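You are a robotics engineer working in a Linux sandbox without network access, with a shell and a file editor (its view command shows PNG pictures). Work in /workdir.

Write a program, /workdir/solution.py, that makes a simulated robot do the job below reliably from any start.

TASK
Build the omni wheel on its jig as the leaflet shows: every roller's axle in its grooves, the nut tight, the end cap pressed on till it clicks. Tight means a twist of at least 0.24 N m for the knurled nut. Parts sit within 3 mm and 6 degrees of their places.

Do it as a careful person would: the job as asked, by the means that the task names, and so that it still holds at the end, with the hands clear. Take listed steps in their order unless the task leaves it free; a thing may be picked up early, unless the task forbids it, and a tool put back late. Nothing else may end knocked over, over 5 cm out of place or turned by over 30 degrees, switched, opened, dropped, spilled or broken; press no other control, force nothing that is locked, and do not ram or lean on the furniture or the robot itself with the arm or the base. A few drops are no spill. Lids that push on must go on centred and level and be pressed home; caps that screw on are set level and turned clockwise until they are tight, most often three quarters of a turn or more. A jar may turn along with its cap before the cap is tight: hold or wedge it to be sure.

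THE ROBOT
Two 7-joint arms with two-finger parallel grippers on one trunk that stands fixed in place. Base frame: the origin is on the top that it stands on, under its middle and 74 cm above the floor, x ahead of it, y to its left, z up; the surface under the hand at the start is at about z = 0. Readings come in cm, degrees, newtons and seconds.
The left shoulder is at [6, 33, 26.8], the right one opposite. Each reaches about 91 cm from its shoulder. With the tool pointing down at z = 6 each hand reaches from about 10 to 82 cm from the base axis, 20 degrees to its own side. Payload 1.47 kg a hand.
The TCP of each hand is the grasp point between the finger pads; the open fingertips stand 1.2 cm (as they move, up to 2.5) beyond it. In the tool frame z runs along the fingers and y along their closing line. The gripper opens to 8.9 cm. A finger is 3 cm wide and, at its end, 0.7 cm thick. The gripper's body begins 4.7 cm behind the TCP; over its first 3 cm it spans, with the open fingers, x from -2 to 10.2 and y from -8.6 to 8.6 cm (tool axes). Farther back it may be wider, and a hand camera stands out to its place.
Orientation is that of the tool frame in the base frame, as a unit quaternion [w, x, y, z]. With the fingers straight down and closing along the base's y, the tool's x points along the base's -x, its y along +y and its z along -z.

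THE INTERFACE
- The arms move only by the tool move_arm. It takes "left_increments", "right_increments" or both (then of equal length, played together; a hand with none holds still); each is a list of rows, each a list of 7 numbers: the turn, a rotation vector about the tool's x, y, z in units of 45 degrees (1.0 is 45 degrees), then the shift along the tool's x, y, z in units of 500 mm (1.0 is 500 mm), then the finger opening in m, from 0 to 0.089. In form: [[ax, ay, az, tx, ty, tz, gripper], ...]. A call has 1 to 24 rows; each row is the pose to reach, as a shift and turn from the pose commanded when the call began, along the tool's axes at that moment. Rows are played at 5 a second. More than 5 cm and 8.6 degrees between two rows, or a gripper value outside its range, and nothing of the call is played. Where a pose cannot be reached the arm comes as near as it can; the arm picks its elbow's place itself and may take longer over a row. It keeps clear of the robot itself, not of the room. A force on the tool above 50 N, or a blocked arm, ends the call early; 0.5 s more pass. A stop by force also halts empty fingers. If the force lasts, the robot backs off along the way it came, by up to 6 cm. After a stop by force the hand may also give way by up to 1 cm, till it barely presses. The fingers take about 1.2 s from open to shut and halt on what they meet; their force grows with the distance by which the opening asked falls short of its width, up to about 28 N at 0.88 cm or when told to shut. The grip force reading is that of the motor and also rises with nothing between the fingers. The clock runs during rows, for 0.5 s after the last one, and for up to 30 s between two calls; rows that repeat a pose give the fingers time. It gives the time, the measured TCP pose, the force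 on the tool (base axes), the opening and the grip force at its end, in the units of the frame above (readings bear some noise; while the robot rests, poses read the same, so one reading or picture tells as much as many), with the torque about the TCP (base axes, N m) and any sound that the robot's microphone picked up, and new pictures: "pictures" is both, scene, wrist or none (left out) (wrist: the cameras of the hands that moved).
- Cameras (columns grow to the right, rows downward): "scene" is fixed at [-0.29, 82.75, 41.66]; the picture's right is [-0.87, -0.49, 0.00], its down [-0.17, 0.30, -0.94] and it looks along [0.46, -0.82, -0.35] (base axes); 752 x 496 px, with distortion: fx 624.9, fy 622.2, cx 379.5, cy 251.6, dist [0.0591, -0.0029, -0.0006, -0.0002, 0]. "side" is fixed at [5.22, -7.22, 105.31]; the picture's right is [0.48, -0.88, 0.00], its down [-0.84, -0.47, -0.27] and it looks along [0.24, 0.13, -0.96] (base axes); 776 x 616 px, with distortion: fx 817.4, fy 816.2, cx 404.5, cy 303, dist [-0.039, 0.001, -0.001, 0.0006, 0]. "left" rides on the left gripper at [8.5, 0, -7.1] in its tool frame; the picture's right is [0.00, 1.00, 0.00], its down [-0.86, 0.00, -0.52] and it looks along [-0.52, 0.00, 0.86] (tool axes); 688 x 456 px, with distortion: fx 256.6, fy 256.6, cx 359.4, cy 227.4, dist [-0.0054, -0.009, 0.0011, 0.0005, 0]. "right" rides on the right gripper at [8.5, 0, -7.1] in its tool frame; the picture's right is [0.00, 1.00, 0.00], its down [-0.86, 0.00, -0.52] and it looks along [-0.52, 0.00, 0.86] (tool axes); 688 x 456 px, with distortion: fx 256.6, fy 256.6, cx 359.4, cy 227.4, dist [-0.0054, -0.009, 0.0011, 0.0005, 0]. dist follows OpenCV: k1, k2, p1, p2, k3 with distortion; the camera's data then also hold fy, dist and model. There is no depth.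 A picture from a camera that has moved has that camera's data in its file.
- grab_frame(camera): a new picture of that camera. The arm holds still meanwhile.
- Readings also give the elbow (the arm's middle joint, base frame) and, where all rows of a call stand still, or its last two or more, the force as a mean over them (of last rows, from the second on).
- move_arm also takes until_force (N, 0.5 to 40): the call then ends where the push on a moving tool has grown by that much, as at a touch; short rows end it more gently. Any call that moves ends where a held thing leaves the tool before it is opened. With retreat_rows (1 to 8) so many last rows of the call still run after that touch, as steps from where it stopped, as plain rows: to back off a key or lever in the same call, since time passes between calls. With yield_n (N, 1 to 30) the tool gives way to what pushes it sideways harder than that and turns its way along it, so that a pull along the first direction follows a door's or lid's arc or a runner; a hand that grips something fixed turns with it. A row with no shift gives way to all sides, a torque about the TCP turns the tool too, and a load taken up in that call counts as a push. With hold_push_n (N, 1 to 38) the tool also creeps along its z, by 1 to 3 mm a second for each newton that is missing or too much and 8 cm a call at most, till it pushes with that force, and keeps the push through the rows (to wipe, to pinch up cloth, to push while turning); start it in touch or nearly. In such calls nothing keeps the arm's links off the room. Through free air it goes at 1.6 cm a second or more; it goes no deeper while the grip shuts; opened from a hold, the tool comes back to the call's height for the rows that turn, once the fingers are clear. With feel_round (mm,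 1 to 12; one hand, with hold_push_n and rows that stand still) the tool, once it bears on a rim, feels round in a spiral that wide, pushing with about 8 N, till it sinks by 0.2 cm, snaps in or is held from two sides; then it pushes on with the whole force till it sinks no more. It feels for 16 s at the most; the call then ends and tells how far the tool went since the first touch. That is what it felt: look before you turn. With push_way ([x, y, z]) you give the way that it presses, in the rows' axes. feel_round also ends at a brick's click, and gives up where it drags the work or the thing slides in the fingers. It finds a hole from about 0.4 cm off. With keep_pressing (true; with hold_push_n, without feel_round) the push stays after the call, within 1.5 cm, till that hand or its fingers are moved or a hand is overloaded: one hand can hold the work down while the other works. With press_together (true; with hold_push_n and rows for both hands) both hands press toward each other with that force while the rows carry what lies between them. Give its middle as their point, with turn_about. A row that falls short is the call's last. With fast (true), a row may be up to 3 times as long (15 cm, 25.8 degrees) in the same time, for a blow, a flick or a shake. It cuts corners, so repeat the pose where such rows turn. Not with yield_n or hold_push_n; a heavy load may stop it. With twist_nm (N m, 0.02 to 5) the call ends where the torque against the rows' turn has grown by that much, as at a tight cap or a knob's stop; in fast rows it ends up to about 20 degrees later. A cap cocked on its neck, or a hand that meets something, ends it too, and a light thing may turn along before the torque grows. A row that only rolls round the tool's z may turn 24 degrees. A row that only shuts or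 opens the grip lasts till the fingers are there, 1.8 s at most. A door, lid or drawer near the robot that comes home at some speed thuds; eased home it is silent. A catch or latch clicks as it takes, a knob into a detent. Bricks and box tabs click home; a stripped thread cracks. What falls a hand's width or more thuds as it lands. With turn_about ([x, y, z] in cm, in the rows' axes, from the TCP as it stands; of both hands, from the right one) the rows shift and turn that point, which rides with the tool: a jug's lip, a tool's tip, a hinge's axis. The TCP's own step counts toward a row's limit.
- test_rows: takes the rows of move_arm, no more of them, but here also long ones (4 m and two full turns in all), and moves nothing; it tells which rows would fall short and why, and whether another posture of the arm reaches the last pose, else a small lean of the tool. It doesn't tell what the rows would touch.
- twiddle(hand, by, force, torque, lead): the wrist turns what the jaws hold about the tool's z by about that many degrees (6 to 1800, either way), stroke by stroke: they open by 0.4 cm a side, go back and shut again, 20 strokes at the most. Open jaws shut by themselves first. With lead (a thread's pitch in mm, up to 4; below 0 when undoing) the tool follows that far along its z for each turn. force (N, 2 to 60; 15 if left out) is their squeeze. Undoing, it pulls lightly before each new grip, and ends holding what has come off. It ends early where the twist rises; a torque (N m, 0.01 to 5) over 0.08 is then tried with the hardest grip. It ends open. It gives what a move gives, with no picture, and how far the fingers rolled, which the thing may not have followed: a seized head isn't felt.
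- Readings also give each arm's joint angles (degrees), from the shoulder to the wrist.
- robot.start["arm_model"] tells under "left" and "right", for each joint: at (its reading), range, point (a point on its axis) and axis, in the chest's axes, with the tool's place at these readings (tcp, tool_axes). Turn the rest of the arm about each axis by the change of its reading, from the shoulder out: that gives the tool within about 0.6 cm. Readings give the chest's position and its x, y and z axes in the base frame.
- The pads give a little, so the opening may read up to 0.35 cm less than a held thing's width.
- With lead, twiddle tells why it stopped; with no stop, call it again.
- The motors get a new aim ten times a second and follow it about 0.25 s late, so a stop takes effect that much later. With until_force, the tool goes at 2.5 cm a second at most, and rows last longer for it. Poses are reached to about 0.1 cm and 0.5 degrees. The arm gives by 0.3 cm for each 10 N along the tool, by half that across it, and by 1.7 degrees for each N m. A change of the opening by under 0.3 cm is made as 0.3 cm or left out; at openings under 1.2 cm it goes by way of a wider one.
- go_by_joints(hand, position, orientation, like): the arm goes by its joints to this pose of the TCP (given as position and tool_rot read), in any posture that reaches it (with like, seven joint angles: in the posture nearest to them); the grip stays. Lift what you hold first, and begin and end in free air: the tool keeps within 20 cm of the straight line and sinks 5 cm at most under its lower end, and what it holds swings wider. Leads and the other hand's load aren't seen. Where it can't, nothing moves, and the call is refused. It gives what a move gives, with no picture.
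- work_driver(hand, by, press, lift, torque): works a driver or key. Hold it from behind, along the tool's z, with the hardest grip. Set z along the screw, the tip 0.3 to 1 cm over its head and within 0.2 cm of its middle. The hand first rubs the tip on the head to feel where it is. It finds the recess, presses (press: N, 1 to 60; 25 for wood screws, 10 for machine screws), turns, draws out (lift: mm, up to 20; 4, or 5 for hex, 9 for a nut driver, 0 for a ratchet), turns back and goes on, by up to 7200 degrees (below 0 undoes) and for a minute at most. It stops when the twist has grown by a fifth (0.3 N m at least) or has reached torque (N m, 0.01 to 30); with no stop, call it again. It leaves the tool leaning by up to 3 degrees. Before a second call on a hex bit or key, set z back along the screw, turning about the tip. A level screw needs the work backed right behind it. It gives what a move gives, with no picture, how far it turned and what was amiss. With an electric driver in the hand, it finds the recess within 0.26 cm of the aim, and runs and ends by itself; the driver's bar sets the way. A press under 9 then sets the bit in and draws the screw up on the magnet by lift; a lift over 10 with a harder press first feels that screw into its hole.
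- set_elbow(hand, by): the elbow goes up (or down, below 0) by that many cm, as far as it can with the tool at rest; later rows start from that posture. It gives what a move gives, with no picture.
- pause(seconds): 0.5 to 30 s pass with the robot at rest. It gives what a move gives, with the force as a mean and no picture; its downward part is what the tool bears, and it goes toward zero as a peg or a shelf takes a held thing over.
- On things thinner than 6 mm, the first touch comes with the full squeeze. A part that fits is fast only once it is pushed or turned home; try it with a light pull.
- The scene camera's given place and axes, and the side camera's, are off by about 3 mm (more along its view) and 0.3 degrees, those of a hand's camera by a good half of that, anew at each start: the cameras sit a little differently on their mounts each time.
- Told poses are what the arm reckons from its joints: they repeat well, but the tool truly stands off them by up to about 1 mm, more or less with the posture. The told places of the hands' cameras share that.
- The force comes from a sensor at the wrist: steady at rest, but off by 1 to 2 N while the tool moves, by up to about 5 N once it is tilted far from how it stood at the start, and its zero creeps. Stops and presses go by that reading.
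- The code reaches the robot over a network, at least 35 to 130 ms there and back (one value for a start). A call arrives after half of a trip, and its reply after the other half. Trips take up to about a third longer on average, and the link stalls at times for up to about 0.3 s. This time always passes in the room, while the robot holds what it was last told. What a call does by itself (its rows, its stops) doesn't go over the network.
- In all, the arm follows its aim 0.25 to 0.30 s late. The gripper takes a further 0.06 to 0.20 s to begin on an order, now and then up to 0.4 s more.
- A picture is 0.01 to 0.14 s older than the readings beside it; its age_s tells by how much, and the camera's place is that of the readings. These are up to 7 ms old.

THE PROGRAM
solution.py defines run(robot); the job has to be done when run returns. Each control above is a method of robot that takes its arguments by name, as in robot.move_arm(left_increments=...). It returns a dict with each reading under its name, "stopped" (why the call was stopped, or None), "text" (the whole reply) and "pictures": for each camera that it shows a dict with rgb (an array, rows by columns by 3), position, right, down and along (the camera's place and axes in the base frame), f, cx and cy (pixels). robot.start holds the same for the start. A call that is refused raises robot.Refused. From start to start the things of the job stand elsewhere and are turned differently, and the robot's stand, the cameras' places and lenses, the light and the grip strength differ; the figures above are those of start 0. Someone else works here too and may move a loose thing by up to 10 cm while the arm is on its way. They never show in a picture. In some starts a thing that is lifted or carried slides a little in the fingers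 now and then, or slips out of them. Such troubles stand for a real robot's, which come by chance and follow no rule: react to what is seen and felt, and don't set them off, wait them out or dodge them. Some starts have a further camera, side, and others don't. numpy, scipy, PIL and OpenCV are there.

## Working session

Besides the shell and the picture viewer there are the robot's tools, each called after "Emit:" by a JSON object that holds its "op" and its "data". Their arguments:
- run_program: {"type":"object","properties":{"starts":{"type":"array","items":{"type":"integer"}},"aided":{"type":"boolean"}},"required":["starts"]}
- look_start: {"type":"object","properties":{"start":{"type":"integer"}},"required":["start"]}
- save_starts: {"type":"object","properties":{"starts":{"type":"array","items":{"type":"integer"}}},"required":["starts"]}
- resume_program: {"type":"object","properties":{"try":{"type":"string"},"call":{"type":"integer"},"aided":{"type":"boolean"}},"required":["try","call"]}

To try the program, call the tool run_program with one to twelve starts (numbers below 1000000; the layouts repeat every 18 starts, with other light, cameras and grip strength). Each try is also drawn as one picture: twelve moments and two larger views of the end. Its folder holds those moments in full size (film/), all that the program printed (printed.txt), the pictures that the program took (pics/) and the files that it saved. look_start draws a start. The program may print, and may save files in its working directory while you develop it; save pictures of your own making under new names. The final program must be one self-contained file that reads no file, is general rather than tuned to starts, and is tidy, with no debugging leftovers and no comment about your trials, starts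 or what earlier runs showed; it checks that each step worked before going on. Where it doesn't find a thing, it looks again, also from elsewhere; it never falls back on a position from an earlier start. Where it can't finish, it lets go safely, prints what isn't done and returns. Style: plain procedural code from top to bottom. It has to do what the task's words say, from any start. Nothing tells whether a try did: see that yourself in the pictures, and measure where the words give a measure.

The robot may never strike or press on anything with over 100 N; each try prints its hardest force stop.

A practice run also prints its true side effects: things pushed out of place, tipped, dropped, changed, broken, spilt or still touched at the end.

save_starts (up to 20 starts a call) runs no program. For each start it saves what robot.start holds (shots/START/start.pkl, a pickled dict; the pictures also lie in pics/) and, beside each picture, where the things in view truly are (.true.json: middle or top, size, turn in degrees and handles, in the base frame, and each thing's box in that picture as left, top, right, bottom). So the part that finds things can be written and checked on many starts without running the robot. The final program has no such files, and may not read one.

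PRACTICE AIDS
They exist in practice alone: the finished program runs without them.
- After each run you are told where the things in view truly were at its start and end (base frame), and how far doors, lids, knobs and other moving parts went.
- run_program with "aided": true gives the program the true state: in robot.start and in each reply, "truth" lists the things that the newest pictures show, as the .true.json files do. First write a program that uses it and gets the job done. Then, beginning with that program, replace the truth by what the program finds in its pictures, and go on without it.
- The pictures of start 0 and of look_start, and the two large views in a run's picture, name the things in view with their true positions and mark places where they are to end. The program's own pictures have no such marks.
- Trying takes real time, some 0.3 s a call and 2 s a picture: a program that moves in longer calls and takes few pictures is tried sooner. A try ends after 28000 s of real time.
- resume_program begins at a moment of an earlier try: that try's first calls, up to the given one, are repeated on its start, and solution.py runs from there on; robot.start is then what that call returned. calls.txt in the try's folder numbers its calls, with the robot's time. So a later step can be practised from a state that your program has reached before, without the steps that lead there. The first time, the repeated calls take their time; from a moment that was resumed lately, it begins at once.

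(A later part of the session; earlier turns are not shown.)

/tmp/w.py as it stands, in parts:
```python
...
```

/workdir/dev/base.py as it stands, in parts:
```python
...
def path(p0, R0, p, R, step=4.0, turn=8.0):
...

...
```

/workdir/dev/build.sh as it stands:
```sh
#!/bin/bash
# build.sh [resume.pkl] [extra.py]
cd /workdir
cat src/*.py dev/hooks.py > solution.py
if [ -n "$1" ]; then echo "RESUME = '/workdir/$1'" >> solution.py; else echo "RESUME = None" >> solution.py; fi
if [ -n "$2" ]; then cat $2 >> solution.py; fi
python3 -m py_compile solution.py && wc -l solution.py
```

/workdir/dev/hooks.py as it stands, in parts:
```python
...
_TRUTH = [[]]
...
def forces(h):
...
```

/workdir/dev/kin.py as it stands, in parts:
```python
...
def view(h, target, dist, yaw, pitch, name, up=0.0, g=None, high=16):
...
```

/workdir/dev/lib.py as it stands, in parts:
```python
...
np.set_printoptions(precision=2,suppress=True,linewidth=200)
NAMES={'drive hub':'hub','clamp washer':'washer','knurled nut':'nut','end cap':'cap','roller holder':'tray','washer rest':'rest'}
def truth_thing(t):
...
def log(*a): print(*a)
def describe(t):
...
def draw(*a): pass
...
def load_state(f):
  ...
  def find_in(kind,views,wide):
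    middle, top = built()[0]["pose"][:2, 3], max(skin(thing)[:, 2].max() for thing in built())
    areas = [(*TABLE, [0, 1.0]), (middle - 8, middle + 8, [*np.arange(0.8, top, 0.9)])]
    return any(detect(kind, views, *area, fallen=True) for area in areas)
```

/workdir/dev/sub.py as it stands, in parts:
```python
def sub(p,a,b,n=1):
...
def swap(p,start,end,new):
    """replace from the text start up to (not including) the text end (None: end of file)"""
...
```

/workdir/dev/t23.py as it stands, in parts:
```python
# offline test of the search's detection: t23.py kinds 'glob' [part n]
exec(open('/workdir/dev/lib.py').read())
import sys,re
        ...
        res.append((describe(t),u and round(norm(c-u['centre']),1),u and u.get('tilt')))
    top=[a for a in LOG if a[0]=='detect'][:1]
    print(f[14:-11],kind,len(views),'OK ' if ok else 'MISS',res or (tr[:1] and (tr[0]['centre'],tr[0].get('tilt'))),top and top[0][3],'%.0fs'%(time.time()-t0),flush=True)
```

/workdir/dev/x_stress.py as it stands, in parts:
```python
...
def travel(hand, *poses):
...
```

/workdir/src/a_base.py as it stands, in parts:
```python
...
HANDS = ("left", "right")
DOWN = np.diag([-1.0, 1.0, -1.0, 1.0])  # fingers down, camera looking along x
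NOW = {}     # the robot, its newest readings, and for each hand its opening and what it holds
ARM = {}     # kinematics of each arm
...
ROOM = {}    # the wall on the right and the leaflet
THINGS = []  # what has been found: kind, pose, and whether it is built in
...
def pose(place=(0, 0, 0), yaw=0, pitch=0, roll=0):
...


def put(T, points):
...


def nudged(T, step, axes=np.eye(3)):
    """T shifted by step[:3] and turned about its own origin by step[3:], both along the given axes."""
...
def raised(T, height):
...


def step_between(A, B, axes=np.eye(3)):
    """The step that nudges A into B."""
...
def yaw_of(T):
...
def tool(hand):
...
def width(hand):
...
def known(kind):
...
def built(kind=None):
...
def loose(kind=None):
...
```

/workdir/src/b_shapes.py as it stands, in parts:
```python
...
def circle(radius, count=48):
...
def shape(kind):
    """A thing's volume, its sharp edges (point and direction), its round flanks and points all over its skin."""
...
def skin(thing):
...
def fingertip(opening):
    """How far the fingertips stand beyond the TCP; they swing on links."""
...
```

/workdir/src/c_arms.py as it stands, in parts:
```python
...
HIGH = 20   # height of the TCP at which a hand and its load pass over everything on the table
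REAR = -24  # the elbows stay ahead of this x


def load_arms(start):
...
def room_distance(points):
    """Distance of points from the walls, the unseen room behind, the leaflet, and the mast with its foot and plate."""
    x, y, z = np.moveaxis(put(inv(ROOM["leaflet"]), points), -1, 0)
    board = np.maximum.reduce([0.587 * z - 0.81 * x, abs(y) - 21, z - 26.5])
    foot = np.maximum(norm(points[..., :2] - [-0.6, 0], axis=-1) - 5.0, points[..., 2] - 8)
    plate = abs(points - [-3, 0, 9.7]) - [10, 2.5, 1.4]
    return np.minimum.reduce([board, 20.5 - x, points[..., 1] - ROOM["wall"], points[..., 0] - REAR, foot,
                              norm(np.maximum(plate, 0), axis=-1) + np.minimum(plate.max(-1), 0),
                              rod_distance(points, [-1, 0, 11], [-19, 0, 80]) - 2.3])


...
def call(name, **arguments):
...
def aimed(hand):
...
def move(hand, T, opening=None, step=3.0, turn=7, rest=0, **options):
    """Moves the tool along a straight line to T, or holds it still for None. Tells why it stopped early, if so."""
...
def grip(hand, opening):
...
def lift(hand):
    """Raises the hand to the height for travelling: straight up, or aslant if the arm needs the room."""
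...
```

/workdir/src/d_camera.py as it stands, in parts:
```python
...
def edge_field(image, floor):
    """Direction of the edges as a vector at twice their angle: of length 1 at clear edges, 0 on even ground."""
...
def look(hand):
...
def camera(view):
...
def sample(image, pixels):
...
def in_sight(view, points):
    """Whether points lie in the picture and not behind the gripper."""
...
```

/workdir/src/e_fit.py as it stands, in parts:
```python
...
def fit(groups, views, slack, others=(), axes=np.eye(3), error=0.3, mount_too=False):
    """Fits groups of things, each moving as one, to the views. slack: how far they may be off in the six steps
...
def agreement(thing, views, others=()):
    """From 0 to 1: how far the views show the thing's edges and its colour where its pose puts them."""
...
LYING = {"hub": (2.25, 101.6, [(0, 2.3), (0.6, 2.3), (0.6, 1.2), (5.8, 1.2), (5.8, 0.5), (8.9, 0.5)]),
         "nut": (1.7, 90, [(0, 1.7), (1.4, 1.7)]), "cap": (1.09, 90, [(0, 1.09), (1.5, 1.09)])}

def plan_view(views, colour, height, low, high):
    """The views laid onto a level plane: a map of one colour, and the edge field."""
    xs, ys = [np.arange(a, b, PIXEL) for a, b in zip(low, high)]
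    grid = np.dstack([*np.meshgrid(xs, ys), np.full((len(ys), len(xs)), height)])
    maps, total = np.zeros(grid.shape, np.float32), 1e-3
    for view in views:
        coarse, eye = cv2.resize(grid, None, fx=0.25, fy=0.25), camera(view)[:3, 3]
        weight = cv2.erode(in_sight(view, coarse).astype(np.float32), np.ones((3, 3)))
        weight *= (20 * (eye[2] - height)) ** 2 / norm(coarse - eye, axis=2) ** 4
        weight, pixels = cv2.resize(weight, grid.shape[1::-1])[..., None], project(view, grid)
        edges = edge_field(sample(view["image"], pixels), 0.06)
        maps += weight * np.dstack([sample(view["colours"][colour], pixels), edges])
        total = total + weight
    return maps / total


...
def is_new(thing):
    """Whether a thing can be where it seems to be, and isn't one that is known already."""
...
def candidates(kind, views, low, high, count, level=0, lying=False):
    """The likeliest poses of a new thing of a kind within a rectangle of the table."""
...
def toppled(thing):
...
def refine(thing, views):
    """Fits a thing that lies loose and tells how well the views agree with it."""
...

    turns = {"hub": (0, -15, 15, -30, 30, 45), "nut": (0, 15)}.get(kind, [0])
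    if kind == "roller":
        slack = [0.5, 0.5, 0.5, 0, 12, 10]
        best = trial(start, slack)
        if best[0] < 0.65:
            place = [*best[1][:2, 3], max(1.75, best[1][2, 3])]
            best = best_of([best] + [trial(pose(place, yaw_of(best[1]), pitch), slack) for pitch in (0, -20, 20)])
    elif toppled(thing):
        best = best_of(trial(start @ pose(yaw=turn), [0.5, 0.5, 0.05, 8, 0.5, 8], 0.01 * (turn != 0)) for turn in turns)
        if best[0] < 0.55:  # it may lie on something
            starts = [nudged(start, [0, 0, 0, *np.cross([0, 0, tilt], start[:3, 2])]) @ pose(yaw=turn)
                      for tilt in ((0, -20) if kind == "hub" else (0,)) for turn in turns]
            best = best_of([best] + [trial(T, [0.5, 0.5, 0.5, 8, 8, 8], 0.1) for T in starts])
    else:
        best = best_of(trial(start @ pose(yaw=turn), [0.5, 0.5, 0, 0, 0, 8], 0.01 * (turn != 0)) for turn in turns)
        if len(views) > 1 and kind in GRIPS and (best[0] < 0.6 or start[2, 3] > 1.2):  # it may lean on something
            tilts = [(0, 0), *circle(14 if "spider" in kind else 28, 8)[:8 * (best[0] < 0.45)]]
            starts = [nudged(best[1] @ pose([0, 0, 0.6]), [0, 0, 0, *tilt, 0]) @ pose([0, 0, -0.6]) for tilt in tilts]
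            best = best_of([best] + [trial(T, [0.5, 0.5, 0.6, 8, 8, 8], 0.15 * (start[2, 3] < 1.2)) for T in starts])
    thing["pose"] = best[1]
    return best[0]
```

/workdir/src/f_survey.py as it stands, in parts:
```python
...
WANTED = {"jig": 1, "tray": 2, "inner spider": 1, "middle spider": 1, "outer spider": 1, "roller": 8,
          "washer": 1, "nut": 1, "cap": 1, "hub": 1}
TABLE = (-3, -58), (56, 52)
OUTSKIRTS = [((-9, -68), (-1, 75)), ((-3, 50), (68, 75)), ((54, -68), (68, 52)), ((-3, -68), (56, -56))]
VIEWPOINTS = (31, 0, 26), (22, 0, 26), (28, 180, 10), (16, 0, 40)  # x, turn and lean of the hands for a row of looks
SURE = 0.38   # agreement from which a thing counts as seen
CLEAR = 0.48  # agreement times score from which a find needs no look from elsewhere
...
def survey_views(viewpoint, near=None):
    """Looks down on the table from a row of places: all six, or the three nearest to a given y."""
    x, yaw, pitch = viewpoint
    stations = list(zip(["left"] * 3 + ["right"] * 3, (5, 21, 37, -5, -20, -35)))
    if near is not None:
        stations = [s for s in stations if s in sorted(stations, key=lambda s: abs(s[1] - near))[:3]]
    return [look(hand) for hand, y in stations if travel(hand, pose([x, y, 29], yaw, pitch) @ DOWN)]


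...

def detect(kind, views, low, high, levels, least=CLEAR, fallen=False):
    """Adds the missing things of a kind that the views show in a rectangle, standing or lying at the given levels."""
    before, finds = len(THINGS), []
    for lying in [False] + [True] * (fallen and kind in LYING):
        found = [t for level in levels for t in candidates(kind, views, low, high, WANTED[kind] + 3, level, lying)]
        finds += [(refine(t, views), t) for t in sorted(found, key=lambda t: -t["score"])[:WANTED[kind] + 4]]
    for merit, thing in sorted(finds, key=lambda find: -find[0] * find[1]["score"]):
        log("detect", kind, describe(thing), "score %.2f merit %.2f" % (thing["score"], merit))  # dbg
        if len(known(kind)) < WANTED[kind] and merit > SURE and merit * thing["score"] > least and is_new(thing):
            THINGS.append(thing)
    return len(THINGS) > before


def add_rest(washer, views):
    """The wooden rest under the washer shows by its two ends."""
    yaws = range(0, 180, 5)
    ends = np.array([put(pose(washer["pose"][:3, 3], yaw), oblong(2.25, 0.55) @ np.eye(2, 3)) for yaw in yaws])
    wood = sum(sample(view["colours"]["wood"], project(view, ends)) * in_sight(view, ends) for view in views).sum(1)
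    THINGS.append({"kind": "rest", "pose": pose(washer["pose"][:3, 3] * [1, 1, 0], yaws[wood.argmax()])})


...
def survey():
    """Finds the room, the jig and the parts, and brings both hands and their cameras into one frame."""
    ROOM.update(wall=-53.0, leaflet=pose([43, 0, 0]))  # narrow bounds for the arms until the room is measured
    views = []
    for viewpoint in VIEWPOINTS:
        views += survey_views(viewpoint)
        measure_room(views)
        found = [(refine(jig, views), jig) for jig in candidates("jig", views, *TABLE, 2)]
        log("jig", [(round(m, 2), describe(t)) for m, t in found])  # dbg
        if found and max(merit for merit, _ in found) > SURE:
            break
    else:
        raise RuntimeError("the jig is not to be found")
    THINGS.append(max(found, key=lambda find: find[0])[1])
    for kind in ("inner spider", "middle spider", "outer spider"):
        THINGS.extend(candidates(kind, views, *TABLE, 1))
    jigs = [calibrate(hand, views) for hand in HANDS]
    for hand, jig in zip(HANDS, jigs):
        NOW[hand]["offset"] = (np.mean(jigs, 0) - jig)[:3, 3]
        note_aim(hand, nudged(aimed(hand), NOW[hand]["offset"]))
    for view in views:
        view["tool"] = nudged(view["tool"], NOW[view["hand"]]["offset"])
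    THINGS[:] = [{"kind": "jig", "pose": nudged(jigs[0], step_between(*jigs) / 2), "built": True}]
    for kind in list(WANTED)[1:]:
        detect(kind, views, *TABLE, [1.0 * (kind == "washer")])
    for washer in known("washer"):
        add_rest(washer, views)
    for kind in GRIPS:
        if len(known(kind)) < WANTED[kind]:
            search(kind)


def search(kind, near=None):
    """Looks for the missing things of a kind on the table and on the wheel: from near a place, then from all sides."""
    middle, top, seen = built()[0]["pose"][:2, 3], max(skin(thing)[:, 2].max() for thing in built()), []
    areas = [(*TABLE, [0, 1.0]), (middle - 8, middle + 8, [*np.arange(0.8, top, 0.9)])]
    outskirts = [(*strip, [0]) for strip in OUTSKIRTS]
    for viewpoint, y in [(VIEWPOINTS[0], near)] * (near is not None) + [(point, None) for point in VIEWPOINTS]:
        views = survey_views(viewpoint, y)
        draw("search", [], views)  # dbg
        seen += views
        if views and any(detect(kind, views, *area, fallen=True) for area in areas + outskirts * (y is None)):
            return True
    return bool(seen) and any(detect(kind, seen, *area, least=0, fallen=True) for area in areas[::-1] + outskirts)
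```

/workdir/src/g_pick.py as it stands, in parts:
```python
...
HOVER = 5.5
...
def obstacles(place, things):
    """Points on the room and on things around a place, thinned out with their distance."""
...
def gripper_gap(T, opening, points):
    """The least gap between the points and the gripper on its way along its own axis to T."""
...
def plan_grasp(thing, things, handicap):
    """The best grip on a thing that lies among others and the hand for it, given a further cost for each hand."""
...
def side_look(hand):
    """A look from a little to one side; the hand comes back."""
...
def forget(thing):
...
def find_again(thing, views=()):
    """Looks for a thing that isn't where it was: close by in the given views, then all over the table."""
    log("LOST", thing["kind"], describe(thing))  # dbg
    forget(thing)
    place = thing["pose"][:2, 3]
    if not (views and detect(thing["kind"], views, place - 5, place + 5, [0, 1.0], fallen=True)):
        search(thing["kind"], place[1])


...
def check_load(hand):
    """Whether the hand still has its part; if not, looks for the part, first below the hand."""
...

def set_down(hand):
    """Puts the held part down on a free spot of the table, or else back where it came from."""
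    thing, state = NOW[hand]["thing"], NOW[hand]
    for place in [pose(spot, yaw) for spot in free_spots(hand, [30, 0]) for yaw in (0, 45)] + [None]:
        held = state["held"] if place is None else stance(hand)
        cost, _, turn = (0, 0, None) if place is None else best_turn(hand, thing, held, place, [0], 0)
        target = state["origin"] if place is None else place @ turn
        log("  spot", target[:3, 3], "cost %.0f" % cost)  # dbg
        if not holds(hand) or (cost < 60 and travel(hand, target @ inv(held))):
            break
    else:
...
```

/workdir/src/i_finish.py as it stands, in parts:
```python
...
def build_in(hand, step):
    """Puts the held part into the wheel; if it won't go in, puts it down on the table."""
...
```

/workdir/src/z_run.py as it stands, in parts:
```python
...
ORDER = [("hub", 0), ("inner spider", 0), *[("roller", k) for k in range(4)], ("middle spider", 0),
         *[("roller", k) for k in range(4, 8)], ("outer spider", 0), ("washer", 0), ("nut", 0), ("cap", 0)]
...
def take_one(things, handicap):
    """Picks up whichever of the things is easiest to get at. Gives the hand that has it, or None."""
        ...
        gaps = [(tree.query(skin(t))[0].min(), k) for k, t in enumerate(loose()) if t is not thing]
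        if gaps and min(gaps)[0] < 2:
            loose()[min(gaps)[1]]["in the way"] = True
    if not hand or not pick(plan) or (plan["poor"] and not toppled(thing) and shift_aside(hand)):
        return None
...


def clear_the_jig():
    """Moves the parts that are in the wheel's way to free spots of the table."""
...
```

View /workdir/pics/a.png

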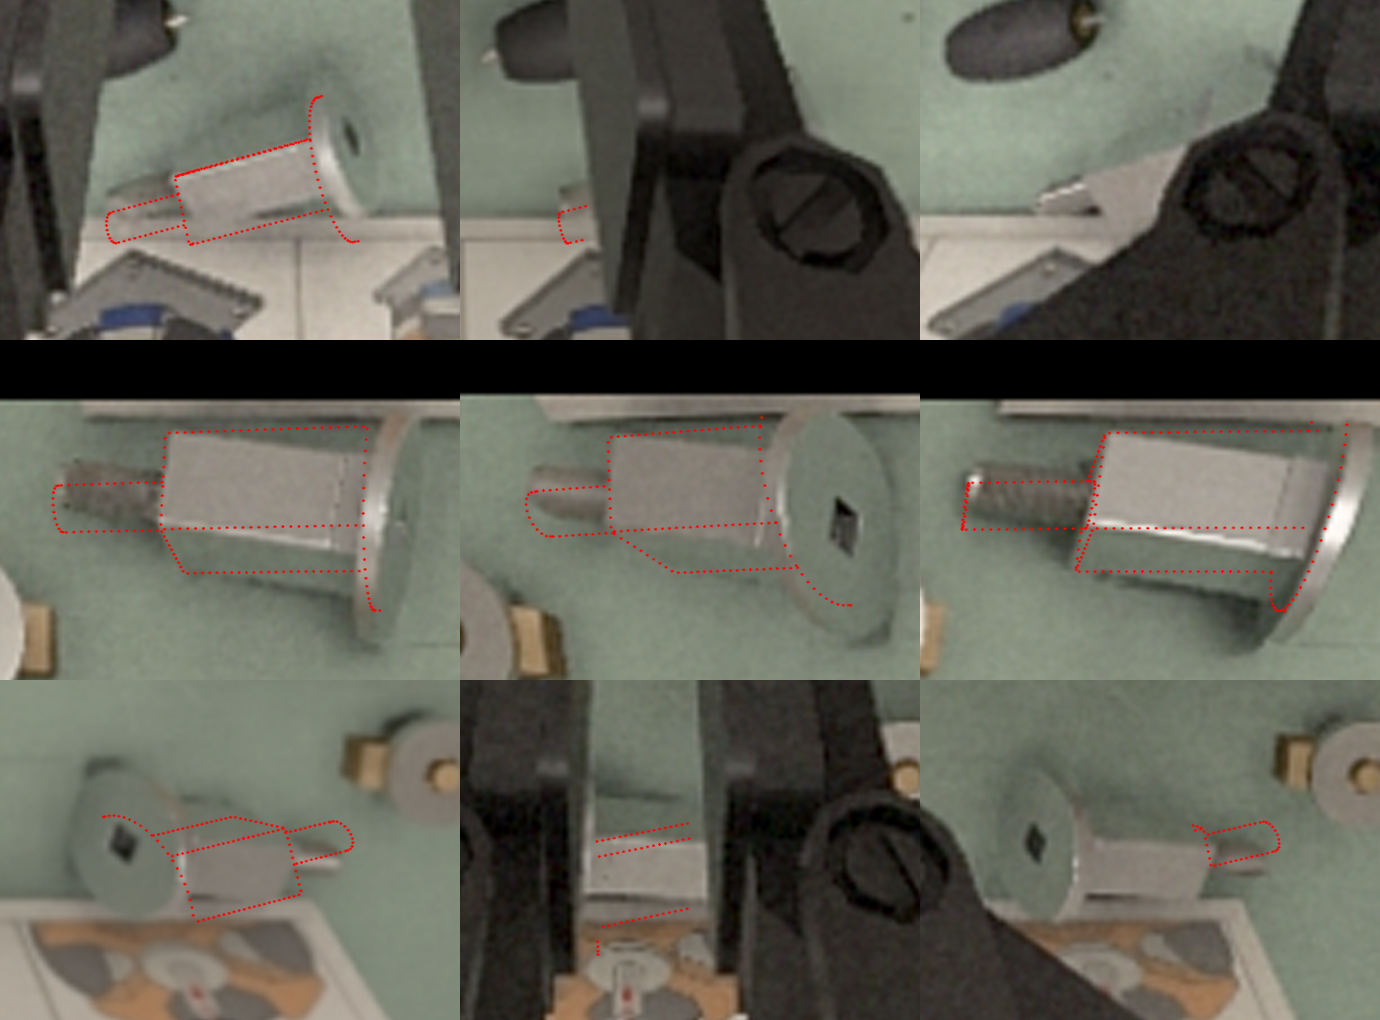

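```bash
cd /workdir; cat dev/sub.py; cat > /tmp/ed.py <<'E'
exec(open('dev/sub.py').read())
sub('c_', '''REAR = -24  # the elbows stay ahead of this x
''', '''REAR = -24  # the elbows stay ahead of this x
BOARD = np.array([-0.81, 0, 0.587])  # the way that the leaflet faces
''')
sub('c_', '''    x, y, z = np.moveaxis(put(inv(ROOM["leaflet"]), points), -1, 0)
    board = np.maximum.reduce([0.587 * z - 0.81 * x, abs(y) - 21, z - 26.5])
''', '''    local = put(inv(ROOM["leaflet"]), points)
    board = np.maximum.reduce([local @ BOARD, abs(local[..., 1]) - 21, local[..., 2] - 26.5])
''')
sub('c_', '[board, 20.5 - x, points', '[board, 20.5 - local[..., 0], points')
sub('e_', '''def plan_view(views, colour, height, low, high):''', '''def on_leaflet(points, eye):
    """Whether the sight lines through the points meet the leaflet, whose pictures look like the parts."""
    ray, eye = points - eye, put(inv(ROOM["leaflet"]), eye)
    met = eye - ray * (eye @ BOARD) / np.minimum(ray @ BOARD, -1e-6)[..., None]
    return (abs(met[..., 1]) < 22) & (met[..., 2] > 0)


def plan_view(views, colour, height, low, high):''')
sub('e_', '''        edges = edge_field(sample(view["image"], pixels), 0.06)
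''', '''        weight[on_leaflet(grid, eye) & (colour != "table")] = 0
        edges = edge_field(sample(view["image"], pixels), 0.06)
''')
swap('f_', 'def detect(', 'def add_rest(', '''def detect(kind, views, low, high, levels, fallen=False):
    """New things of a kind that the views may show in a rectangle, standing or lying at the given levels."""
    finds = []
    for lying in [False] + [True] * (fallen and kind in LYING):
        found = [t for level in levels for t in candidates(kind, views, low, high, WANTED[kind] + 3, level, lying)]
        for thing in sorted(found, key=lambda t: -t["score"])[:WANTED[kind] + 4]:
            merit = refine(thing, views)
            log("detect", kind, describe(thing), "score %.2f merit %.2f" % (thing["score"], merit))  # dbg
            finds += [{**thing, "score": thing["score"] * merit}] * bool(merit > SURE)
    return finds


def accept(finds, least=CLEAR):
    """Takes the best finds for the things that are missing. Tells whether there was one."""
    before = len(THINGS)
    for thing in sorted(finds, key=lambda t: -t["score"]):
        if len(known(thing["kind"])) < WANTED[thing["kind"]] and thing["score"] > least and is_new(thing):
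            log("accept", thing["kind"], describe(thing), "%.2f" % thing["score"])  # dbg
            THINGS.append(thing)
    return len(THINGS) > before


''')
sub('f_', 'detect(kind, views, *TABLE, [1.0 * (kind == "washer")])', 'accept(detect(kind, views, *TABLE, [1.0 * (kind == "washer")]))')
swap('f_', 'def search(', None, '''def search(kind, near=None):
    """Looks for the missing things of a kind on the table and on the wheel: from near a place, then from all sides."""
    middle, top, doubtful = built()[0]["pose"][:2, 3], max(skin(thing)[:, 2].max() for thing in built()), []
    areas = [(*TABLE, [0, 1.0]), (middle - 8, middle + 8, [*np.arange(0.8, top, 0.9)])]
    for viewpoint, y in [(VIEWPOINTS[0], near)] * (near is not None) + [(point, None) for point in VIEWPOINTS]:
        views = survey_views(viewpoint, y)
        draw("search", [], views)  # dbg
        for area in (areas + [(*strip, [0]) for strip in OUTSKIRTS if y is None]) if views else []:
            doubtful += detect(kind, views, *area, fallen=True)
            if accept(doubtful):
                return True
    return accept(doubtful, 0)


''')
sub('f_', '''    return [look(hand) for hand, y in stations if travel(hand, pose([x, y, 29], yaw, pitch) @ DOWN)]
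''', '''    views = []
    for hand, y in stations:
        if travel(hand, pose([x, y, 29], yaw, pitch) @ DOWN):
            if width(hand) < 8:
                grip(hand, 8.9)
            views.append(look(hand))
    return views
''')
sub('g_', 'if not (views and detect(thing["kind"], views, place - 5, place + 5, [0, 1.0], fallen=True)):', 'if not (views and accept(detect(thing["kind"], views, place - 5, place + 5, [0, 1.0], fallen=True))):')
E
python3 /tmp/ed.py; sed -i 's/return any(detect(kind, views, \*area, fallen=True) for area in areas)/return any(accept(detect(kind, views, *area, fallen=True)) for area in areas)/' dev/lib.py; sed -i "s/top=\[a for a in LOG if a\[0\]=='detect'\]\[:1\]/top=sorted([a for a in LOG if a[0]=='detect'],key=lambda a:-float(a[3].split()[1])*float(a[3].split()[3]))[:1]/; s/top and top\[0\]\[3\]/top and top[0][2:]/" dev/t23.py; python3 /tmp/w.py
```

```text
def sub(p,a,b,n=1):
    p='/workdir/src/'+p
    import glob
    p=glob.glob(p+'*')[0]
    s=open(p).read(); assert s.count(a)>=1,(p,a); open(p,'w').write(s.replace(a,b) if n==0 else s.replace(a,b,n))
def swap(p,start,end,new):
    """replace from the text start up to (not including) the text end (None: end of file)"""
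    import glob
    p=glob.glob('/workdir/src/'+p+'*')[0]
    s=open(p).read(); i=s.index(start); j=len(s) if end is None else s.index(end,i+1)
    open(p,'w').write(s[:i]+new+s[j:])
038_start144/d113_search.pkl 3 [46.9  3.9  1.5] 102 [49.  6.]
     (46.34 8.05 2.19 y1.0 t83.3) score 0.90 merit 0.46 off 1.3
     (47.93 1.84 2.41 y-2.1 t97.4) score 0.63 merit 0.44 off 2.4
     (46.46 9.68 2.25 y132.4 t101.8) score 0.57 merit 0.36 off 1.4
038_start144/d134_search.pkl 6 [46.9  3.9  1.5] 102 [49.  6.]
     (46.35 7.94 2.23 y50.8 t101.7) score 0.80 merit 0.38 off 0.6
     (46.33 9.71 2.24 y93.7 t101.4) score 0.70 merit 0.31 off 1.4
     (47.12 2.08 2.45 y171.4 t79.4) score 0.56 merit 0.25 off 3.2
038_start144/d148_search.pkl 6 [46.9  3.9  1.5] 102 [49.  6.]
     (42.13 -3.78 2.24 y-113.7 t103.0) score 0.62 merit 0.11 off 6.0
     (41.83 2.91 2.26 y111.3 t101.3) score 0.62 merit 0.11 off 6.9
     (41.08 -3.70 2.24 y121.5 t101.9) score 0.53 merit 0.13 off 13.0
038_start144/d162_search.pkl 6 [46.9  3.9  1.5] 102 [49.  6.]
     (46.05 8.20 2.43 y0.0 t86.1) score 0.88 merit 0.36 off 1.3
     (47.98 2.11 2.31 y-12.6 t101.2) score 0.66 merit 0.30 off 2.5
     (47.17 0.09 2.25 y-35.3 t101.4) score 0.61 merit 0.17 off 0.7
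038_start144/d198_search.pkl 6 [47.3  3.2  1.5] 102 [49.  6.]
     (40.70 -3.76 2.26 y130.5 t101.5) score 0.62 merit 0.21 off 12.8
     (47.14 7.52 2.41 y-10.4 t83.2) score 0.61 merit 0.33 off 1.5
     (41.66 2.87 2.21 y140.1 t101.8) score 0.55 merit 0.10 off 6.9
038_start144/d212_search.pkl 6 [47.3  3.2  1.5] 102 [49.  6.]
     (42.74 -3.12 2.27 y-79.8 t101.5) score 0.63 merit 0.12 off 5.4
     (41.82 3.27 2.24 y91.5 t101.8) score 0.62 merit 0.11 off 6.6
     (40.05 -3.71 2.29 y128.4 t101.6) score 0.62 merit 0.20 off 12.1
038_start144/d226_search.pkl 6 [47.3  3.2  1.5] 102 [49.  6.]
     (45.97 7.39 2.28 y139.9 t101.4) score 0.80 merit 0.67 off 0.1
     (40.88 -3.64 2.25 y140.9 t101.9) score 0.60 merit 0.23 off 12.6
     (42.75 -3.76 2.22 y-69.8 t101.9) score 0.59 merit 0.09 off 5.8
038_start144/d241_search.pkl 3 [47.3  3.2  1.5] 102 [49.  6.]
     (46.39 7.34 2.25 y78.9 t101.1) score 0.69 merit 0.46 off 0.4
     (41.52 -3.92 2.25 y11.8 t101.2) score 0.62 merit 0.24 off 13.3
     (40.98 3.13 2.23 y87.0 t101.9) score 0.54 merit 0.10 off 6.4
038_start144/d256_search.pkl 3 [47.3  3.2  1.5] 102 [49.  6.]
     (46.81 7.36 2.25 y3.9 t86.5) score 0.74 merit 0.49 off 1.1
     (41.52 -4.07 2.25 y10.8 t101.1) score 0.63 merit 0.27 off 13.5
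     (41.03 3.19 2.22 y79.1 t101.9) score 0.55 merit 0.10 off 6.4
040_start215/d109_search.pkl 3 [46.5 22.7  1.5] 102 [48.4  5.2]
     (45.78 18.27 2.25 y-139.5 t101.7) score 0.53 merit 0.53 off 0.2
     (47.64 26.51 2.25 y123.4 t101.7) score 0.52 merit 0.25 off 0.5
     (47.48 18.66 2.24 y-26.4 t101.5) score 0.52 merit 0.30 off 0.6
040_start215/d123_search.pkl 6 [46.5 22.7  1.5] 102 [48.4  5.2]
     (47.55 26.51 2.25 y117.6 t101.6) score 0.52 merit 0.15 off 0.6
     (45.99 18.30 2.25 y-118.9 t101.5) score 0.51 merit 0.50 off 0.2
     (46.93 20.02 2.25 y-71.1 t101.5) score 0.49 merit 0.19 off 1.9
040_start215/d137_search.pkl 6 [46.5 22.7  1.5] 102 [48.4  5.2]
     (45.30 17.38 2.76 y-134.0 t94.1) score 0.54 merit 0.38 off 1.4
     (47.01 25.70 2.25 y7.0 t101.6) score 0.45 merit 0.15 off 1.5
     (45.47 18.56 2.69 y-104.1 t93.3) score 0.43 merit 0.22 off 1.1
040_start215/d151_search.pkl 6 [46.5 22.7  1.5] 102 [48.4  5.2]
     (46.49 18.39 2.25 y-131.6 t101.3) score 0.81 merit 0.44 off 0.3
     (47.01 26.70 2.24 y110.4 t101.7) score 0.61 merit 0.41 off 0.5
     (46.59 20.65 2.73 y18.2 t84.6) score 0.58 merit 0.22 off 3.0
```

```bash
cd /workdir; cat > /tmp/w3.py <<'E'
exec(open('/workdir/dev/lib.py').read())
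import sys
def trial(thing,views,T,slack,error=0.3):
    copy, heading = {**thing, "pose": T}, yaw_of(T @ pose(pitch=-90))
    fit([[copy]], views, slack, THINGS, pose(yaw=heading)[:3, :3],error)
    return agreement(copy, views, THINGS), copy["pose"]
best_of=lambda ts:max(ts,key=lambda o:o[0])
SL=[0.5,0.5,0.05,8,0.5,8]
def s1(t,v): return best_of(trial(t,v,t['pose']@pose(yaw=a),SL) for a in (0,-15,15,-30,30,45))
def s2(t,v): return best_of(trial(t,v,t['pose']@pose(yaw=a),SL,0.55) for a in (0,-15,15,-30,30,45))
def swung(T,y,turn,mid=4):
    M=T@pose([0,0,mid]); ax=pose(yaw=yaw_of(T @ pose(pitch=-90)))[:3,:3]
    return nudged(M,[0,y,0,0,0,turn],ax)@pose([0,0,-mid])
def s3(t,v):
    best=s1(t,v)
    return best_of([best]+[trial(t,v,swung(t['pose'],y,h)@pose(yaw=a),SL) for y,h in ((.6,0),(-.6,0),(0,10),(0,-10)) for a in (0,-30,30)])
def s4(t,v):
    starts=[swung(t['pose'],y,h)@pose(yaw=a) for y in (0,-.3,.3,-.6,.6) for h in (0,-5,5,-10,10) for a in (0,-22,22,45)]
    ranked=sorted(starts,key=lambda T:-agreement({**t,'pose':T},v,THINGS))
    return best_of(trial(t,v,T,SL) for T in ranked[:6])
def s5(t,v):
    best=s1(t,v)
    best=best_of([best]+[trial(t,v,swung(best[1],y,h),SL) for y,h in ((.6,0),(-.6,0),(0,10),(0,-10))])
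    return best_of([best]+[trial(t,v,best[1]@pose(yaw=a),SL) for a in (-15,15,-30,30,45)])
files=sorted(glob.glob('/workdir/runs/040_start215/d1*_search.pkl')+glob.glob('/workdir/runs/038_start144/d*_search.pkl'))
for f in files[int(sys.argv[1])::2]:
    views,_,truth=load_state(f)
    if known('hub'): continue
    sib=sorted(glob.glob(os.path.dirname(f)+'/d*.pkl')); i=sib.index(f); tr=[]
    for g in sib[i:i+5]+sib[:i][::-1]:
        tr+=[u for u in pickle.load(open(g,'rb'))['truth'] if u['name']=='drive hub']
        if tr: break
    c=np.array(tr[0]['centre'])
    t=min(candidates('hub',views,c[:2]-7,c[:2]+7,3,0,True),key=lambda t:norm(put(t['pose'],[0,0,4.53])-c)-5*t['score'])
    v = sorted(views, key=lambda v: (not in_sight(v, t['pose'][None, :3, 3])[0], norm((camera(v) - t['pose'])[:3, 3])))[:3]
    out=''
    for s in (s1,s2,s3,s4,s5):
        t0=time.time(); m,T=s(t,v); out+=' | %.2f off %.1f %.0fs'%(m,norm(put(T,[0,0,4.53])-c),time.time()-t0)
    print(f[18:-11],'%.2f'%t['score'],out,flush=True)
E
python3 /tmp/w3.py 0 > /tmp/o0 & python3 /tmp/w3.py 1 > /tmp/o1; wait; sort /tmp/o0 /tmp/o1
```

```text
start144/d113 0.90  | 0.38 off 0.6 0s | 0.46 off 0.3 0s | 0.70 off 0.2 1s | 0.70 off 0.2 3s | 0.70 off 0.2 1s
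start144/d134 0.80  | 0.42 off 0.6 1s | 0.47 off 0.4 1s | 0.50 off 0.2 2s | 0.58 off 0.1 3s | 0.54 off 0.2 2s
start144/d148 0.62  | 0.17 off 5.7 1s | 0.16 off 5.5 1s | 0.17 off 5.7 2s | 0.16 off 5.9 4s | 0.17 off 5.7 2s
start144/d162 0.88  | 0.32 off 0.4 1s | 0.39 off 0.5 1s | 0.71 off 0.2 2s | 0.70 off 0.1 3s | 0.71 off 0.1 2s
start144/d198 0.61  | 0.31 off 0.4 1s | 0.44 off 0.8 1s | 0.58 off 0.1 2s | 0.45 off 0.9 4s | 0.68 off 0.1 1s
start144/d212 0.63  | 0.20 off 5.4 1s | 0.21 off 5.5 1s | 0.20 off 5.4 2s | 0.19 off 5.9 3s | 0.23 off 5.8 1s
start144/d226 0.80  | 0.67 off 0.1 0s | 0.51 off 0.1 1s | 0.72 off 0.1 2s | 0.72 off 0.1 3s | 0.72 off 0.1 2s
start144/d241 0.69  | 0.46 off 0.8 0s | 0.47 off 0.8 1s | 0.61 off 0.2 1s | 0.62 off 0.2 3s | 0.51 off 0.8 1s
start144/d256 0.74  | 0.32 off 0.4 0s | 0.64 off 0.2 1s | 0.63 off 0.2 1s | 0.64 off 0.2 3s | 0.64 off 0.2 1s
start215/d109 0.52  | 0.27 off 0.7 1s | 0.35 off 1.0 1s | 0.29 off 0.8 2s | 0.36 off 1.0 3s | 0.38 off 1.5 1s
start215/d123 0.51  | 0.50 off 0.2 1s | 0.55 off 0.1 1s | 0.53 off 0.2 2s | 0.55 off 0.2 3s | 0.55 off 0.3 2s
start215/d137 0.54  | 0.37 off 0.8 0s | 0.52 off 0.2 0s | 0.40 off 0.7 1s | 0.43 off 0.6 3s | 0.39 off 0.6 1s
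start215/d151 0.81  | 0.45 off 0.3 1s | 0.49 off 0.5 1s | 0.75 off 0.2 2s | 0.75 off 0.2 4s | 0.74 off 0.2 2s
```

```bash
cd /workdir; cat > /tmp/ed.py <<'E'
exec(open('dev/sub.py').read())
swap('e_', '    elif toppled(thing):\n', '    else:\n        best = best_of(trial(start @ pose(yaw=turn), [0.5, 0.5, 0, 0, 0, 8]', '''    elif toppled(thing):
        slack, middle = [0.5, 0.5, 0.05, 8, 0.5, 8], pose([0, 0, 0.45 * shape(kind)["high"][2]])
        axes = pose(yaw=yaw_of(start @ pose(pitch=-90)))[:3, :3]
        best = best_of(trial(start @ pose(yaw=turn), slack, 0.01 * (turn != 0)) for turn in turns)
        if 0.2 < best[0] < 0.65:
            starts = [nudged(start @ middle, [0, side, 0, 0, 0, swing_by], axes) @ inv(middle) @ pose(yaw=turn)
                      for side, swing_by in ((0.6, 0), (-0.6, 0), (0, 10), (0, -10)) for turn in (0, -30, 30)]
            best = best_of([best] + [trial(T, slack) for T in starts])
        if best[0] < 0.55:  # it may lie on something
            starts = [nudged(start, [0, 0, 0, 0, tilt, 0], axes) @ pose(yaw=turn)
                      for tilt in ((0, -20) if kind == "hub" else (0,)) for turn in turns]
            best = best_of([best] + [trial(T, [0.5, 0.5, 0.5, 8, 8, 8], 0.1) for T in starts])
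''')
E
python3 /tmp/ed.py; cat > /tmp/w4.py <<'E'
exec(open('/workdir/dev/lib.py').read())
for f,c in (('038_start144/d113_search.pkl',[46.9,3.9,1.5]),('038_start144/d226_search.pkl',[47.3,3.2,1.5]),('040_start215/d151_search.pkl',[46.5,22.7,1.5])):
    views,_,truth=load_state(f); c=np.array(c)
    t=candidates('hub',views,c[:2]-7,c[:2]+7,3,0,True)[0]; m=refine(t,views); THINGS.append(t)
    print(describe(t),m,put(t['pose'],[0,0,4.53]), t['pose'][2,:3])
    T0=t['pose']
    for roll in (0,15,30,45,60,75):
        t['pose']=T0@pose(yaw=roll); print(roll, t['pose'][2,:2],end=' ')
        plan_grasp(t,THINGS,{})
E
python3 /tmp/w4.py
```

```text
(45.38 7.95 2.25 y139.3 t101.5) 0.7042904622228502 [47.01  3.82  1.35] [-0.97 -0.1  -0.2 ]
0 [-0.97 -0.1 ] plan hub (45.38 7.95 2.25 y139.3 t101.5) cost 142 left (array([-1.1, -0. ,  0.5]), array([ -0.,  48., 180.]), 3.77, 'POOR')
15 [-0.97  0.15] plan hub (45.38 7.95 2.25 y73.1 t101.5) cost 400 None None
30 [-0.9  0.4] plan hub (45.38 7.95 2.25 y45.6 t101.5) cost 400 None None
45 [-0.76  0.62] plan hub (45.38 7.95 2.25 y35.3 t101.5) cost 400 None None
60 [-0.58  0.79] plan hub (45.38 7.95 2.25 y29.7 t101.5) cost 400 None None
75 [-0.35  0.91] plan hub (45.38 7.95 2.25 y25.8 t101.5) cost 400 None None
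(45.97 7.39 2.28 y139.9 t101.4) 0.6694272582016014 [47.3   3.15  1.39] [-0.97 -0.12 -0.2 ]
0 [-0.97 -0.12] plan hub (45.97 7.39 2.28 y139.9 t101.4) cost 151 left (array([-1.1,  0. ,  0.5]), array([ -0.,  48., 180.]), 2.97, 'POOR')
15 [-0.97  0.13] plan hub (45.97 7.39 2.28 y72.7 t101.4) cost 112 left (array([-1.7, -0. ,  3.3]), array([180.,  70.,   0.]), 2.97, 'POOR')
30 [-0.9   0.38] plan hub (45.97 7.39 2.28 y42.7 t101.4) cost 172 left (array([-2.2, -0. ,  3.5]), array([180.,  70.,   0.]), 3.77, 'POOR')
45 [-0.77  0.6 ] plan hub (45.97 7.39 2.28 y31.8 t101.4) cost 400 None None
60 [-0.59  0.78] plan hub (45.97 7.39 2.28 y26.0 t101.4) cost 400 None None
75 [-0.37  0.91] plan hub (45.97 7.39 2.28 y22.1 t101.4) cost 400 None None
(45.76 18.44 2.28 y-130.9 t101.2) 0.7464848339194529 [46.58 22.81  1.4 ] [-0.97  0.11 -0.19]
0 [-0.97  0.11] plan hub (45.76 18.44 2.28 y-130.9 t101.2) cost 400 None None
15 [-0.91  0.36] plan hub (45.76 18.44 2.28 y-164.4 t101.2) cost 400 None None
30 [-0.79  0.58] plan hub (45.76 18.44 2.28 y-175.9 t101.2) cost 400 None None
45 [-0.61  0.77] plan hub (45.76 18.44 2.28 y178.2 t101.2) cost 400 None None
60 [-0.39  0.9 ] plan hub (45.76 18.44 2.28 y174.3 t101.2) cost 132 left (array([0. , 2.2, 3.5]), array([-90., -70.,   0.]), 3.77, 'POOR')
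75 [-0.15  0.97] plan hub (45.76 18.44 2.28 y171.1 t101.2) cost 129 left (array([-0. ,  1.7,  3.3]), array([-90., -70.,   0.]), 3.77, 'POOR')
```

```bash
cd /workdir; cat dev/x_drop.py dev/x_stress.py; cat dev/ev.py; cat > /tmp/ed.py <<'E'
exec(open('dev/sub.py').read())
sub('g_', '''def set_down(hand):''', '''def drag_out(thing):
    """Slides a part that can't be gripped where it lies toward more room, under the fingertips."""
    own = skin(thing)[:400]
    middle = own.mean(0)
    points, top = obstacles(middle, [t for t in THINGS if t is not thing]), own[norm((own - middle)[:, :2], axis=1) < 1.5]
    tree, shifts = cKDTree(np.vstack([points, [0, 0, 99]])), circle(4, 16) @ np.eye(2, 3)
    gaps = np.array([[tree.query(own + share * shift)[0].min() for share in (0.25, 0.5, 0.75, 1)] for shift in shifts])
    shift = shifts[np.argmax(np.minimum(gaps, 5).sum(1) * (gaps.min(1) > 0.4))]
    start, heading = [*(middle - shift / 8)[:2], top[:, 2].max()], math.degrees(math.atan2(shift[1], shift[0]))
    log("drag", thing["kind"], describe(thing), shift, "gap %.2f" % gaps.min(1).max())  # dbg
    hands = sorted(HANDS, key=lambda hand: norm(middle - ARM[hand]["point"][0])) * bool(gaps.min(1).max() > 0.4)
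    for hand, turn in itertools.product(hands, (90, -90, 0, 180)):
        T = pose(start, heading + turn) @ DOWN @ pose([0, 0, -fingertip(1.25)])
        way = [raised(T, HOVER), T, nudged(T, shift)]
        if (min(gripper_gap(place, 1.25, points) for place in way) > 0.3 and gripper_gap(T, 1.25, own) > -0.3
                and travel(hand, *way) and not move(hand, raised(T, 2), 1.25, until_force=5)):
            if move(hand, raised(T, -1), step=0.1, until_force=3):
                log("  touched", step_between(T, tool(hand)), forces(hand))  # dbg
                move(hand, nudged(aimed(hand), shift), step=0.25, hold_push_n=5)
                log("  dragged", step_between(T, tool(hand)), forces(hand))  # dbg
            move(hand, raised(aimed(hand), HOVER + 2))
            grip(hand, 8.9)
            thing["pose"] = nudged(thing["pose"], shift / 2)
            find_again(thing, [look(hand)] + side_look(hand))
            return


def set_down(hand):''')
sub('z_', '''        if gaps and min(gaps)[0] < 2:
            loose()[min(gaps)[1]]["in the way"] = True
''', '''        if gaps and min(gaps)[0] < 2 and thing["tries"] < 3:
            loose()[min(gaps)[1]]["in the way"] = True
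        else:
            drag_out(thing)
''')
E
python3 /tmp/ed.py
```

```text
def build_wheel():
    rng=np.random.default_rng(int(abs(THINGS[3]["pose"][0,3])*1000))
    for kind in ["cap","nut","washer","hub"]:
        for _ in range(4):
            hand=take_one(loose(kind),{}) if loose(kind) else None
            if hand: break
        if not hand: continue
        thing=NOW[hand]["thing"]
        spot=free_spots(hand,[30,-22])[0]
        T=nudged(aimed(hand),[*(spot[:2]-aimed(hand)[:2,3]),0])
        travel(hand,T)
        a=rng.uniform(0,6.28)
        move(hand,nudged(aimed(hand),[5*math.cos(a),5*math.sin(a),0,0,0,20]),opening=NOW[hand]["closed"]+0.3,step=1.2)
        NOW[hand]["thing"]=None; forget(thing); move(hand,None,8.9)
        call("pause",seconds=3)
    views=survey_views(31,0)
    draw("dropped",[],views)
    truth={}
    for v in (1,):
        pass
    seen=[]
    for hand,y in (("left",21),("right",-5),("right",-30)):
        travel(hand,pose([31,y,29],0,26)@DOWN); look(hand); seen+=_TRUTH[0]
    for name in ("end cap","knurled nut","clamp washer","drive hub"):
        us=[u for u in seen if u["name"]==name]
        if not us: print(name,"not seen"); continue
        u=us[0]; print(name,u["centre"],u["yaw"],u["tilt"],u["size"])
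        hand="left" if u["centre"][1]>0 else "right"
        T=pose([*u["centre"][:2],9],0)@DOWN
        if travel(hand,T) and not move(hand,T):
            draw(name.split()[1],[],[look(hand)]+side_look(hand))
    raise RuntimeError("done")
_travel = travel
_RNG = []
def travel(hand, *poses):
    if NOW[hand]["thing"] and holds(hand):
        if not _RNG: _RNG.append(np.random.default_rng(int(abs(built()[0]["pose"][0, 3]) * 1e5)))
        rng = _RNG[0]
        if rng.random() < 0.14:
            park(other(hand)); lift(hand)
            here = aimed(hand); way = (above(poses[0]) - here)[:3, 3] * [1, 1, 0]
            s = rng.uniform(0, 0.9)
            if norm(way) > 1:
                move(hand, nudged(here, way * s))
                log("NOTE FORCED DROP", NOW[hand]["thing"]["kind"], tool(hand)[:3, 3])
                move(hand, nudged(aimed(hand), way / norm(way) * 8), opening=min(8.9, NOW[hand]["closed"] + 1.2), step=2.0)
                call("pause", seconds=1)
    return _travel(hand, *poses)
import sys,re,glob
# ev.py run [from to] : notable events, or everything in a range of calls
def short(l):
    l=re.sub(r'^\[(\d+) t\d+ r\d+\]\s+',r'\1 ',l.rstrip()).replace('array','').replace('np.float64','')
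    l=re.sub(r'stopped=(.*?) \| \1',r'stopped=\1',l)
    l=l.replace("the force on the tool changed by as much as was asked; the commanded pose now lies on the row's line, as far along as the tool got","FORCE")
    return re.sub(r'\s+',' ',l).replace('[ ','[').replace(' ]',']')[:W]
W=int(__import__("os").environ.get("W",190))
for d in sorted(glob.glob('/workdir/runs/'+sys.argv[1])):
    print('==',d.split('/')[-1])
    seen={}
    for l in open(d+'/log.txt'):
        m=re.match(r'\[(\d+) ',l)
        if not m: continue
        n=int(m.group(1))
        if len(sys.argv)>2:
            if int(sys.argv[2])<=n<=int(sys.argv[3]) and not re.search(r'checkpoint|stopped in row \d+ \(\w+ hand\): the force on the tool changed by as much as was asked(?!.*heard)',l): print(short(l))
            continue
        note=re.search(r'leant|LOST|REFUSED|park:|travel:|heard|out of reach|left the|blocked|above 50|(wiggle|feel) to|NOTE',l)
        mm=re.search(r'merit (-?[\d.]+)',l)
        if mm and 'detect' not in l and float(mm.group(1))<0.48: note=True
        v=re.search(r'  (grip|placed|set down) \[([^\]]*)\]',l)
        if v:
            a=[abs(float(x)) for x in v.group(2).split()]
            if max(a[:3])>0.26 or max(a[3:])>3.5: note=True
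        if note:
            key=re.sub(r'[-\d. ]+','',short(l))[:22]
            seen[key]=seen.get(key,0)+1
            if seen[key]<=(1 if re.search('REFUSED|park|travel',l) else 3): print(short(l))
    print('   repeats:',{k:v for k,v in seen.items() if v>3 or (v>1 and re.search('REFUSED|park|travel',k))})
```

```bash
cd /workdir; cat > dev/x_leaf.py <<'E'
def fetch(kind):
    for _ in range(10):
        for thing in [thing for thing in loose(kind) if thing.get("tries", 0) > 3]:
            forget(thing)
        if len(known(kind)) < WANTED[kind] and not search(kind) and not loose(kind):
            raise RuntimeError(f"the {kind} is not to be found")
        clear_the_jig()
        hand = take_one(loose(kind), {}) if loose(kind) else None
        if hand and NOW[hand]["held"][2, 2] > -0.99:
            set_down(hand)
        elif hand:
            return hand
    raise RuntimeError("no fetch")
def build_wheel():
    rng = np.random.default_rng(int(abs(THINGS[3]["pose"][0, 3]) * 1000))
    for k in range(2):
        hand = fetch("hub"); thing = NOW[hand]["thing"]
        foot = ROOM["leaflet"][:3, 3]
        pts = np.vstack([skin(t)[::9, :2] for t in THINGS if t is not thing])
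        ys = sorted(foot[1] + np.arange(-15, 16, 1.0), key=lambda y: -min(9, norm(pts - [foot[0] - 2, y], axis=1).min()) + rng.uniform(0, 1))
        done = False
        for y in ys[:8]:
            for yaw in rng.permutation([0, 180]):
                T = pose([foot[0] - rng.uniform(1.8, 3.0), y, 8.0], yaw + rng.uniform(-15, 15), 0, 0) @ DOWN
                T = nudged(T, [0, 0, 0, rng.choice([-35, 35]), 0, 0])
                if not done and travel(hand, T):
                    move(hand, T, until_force=8); done = True
        if not done:
            log("NOTE no drop"); set_down(hand); continue
        move(hand, None, 5.5, rest=4); lift(hand); call("pause", seconds=2)
        log("NOTE FORCED DROP", T[:3, 3], foot)
        check_load(hand); NOW.pop("dropped by", 0)
        log("NOTE truth", [(u["centre"], u.get("tilt")) for u in _TRUTH[0] if u["name"] == "drive hub"])
    hand = fetch("hub"); build_in(hand, ORDER[0])
    for kind in ("cap", "roller", "outer spider"):
        things = sorted(loose(kind), key=lambda t: t["pose"][2, 3])
        log("NOTE forced drag", kind, describe(things[0])); drag_out(things[0]); log("NOTE after", [describe(t) for t in THINGS[-1:]])
    raise RuntimeError("done")
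E
dev/build.sh "" dev/x_leaf.py
```

```text
1908 solution.py
```

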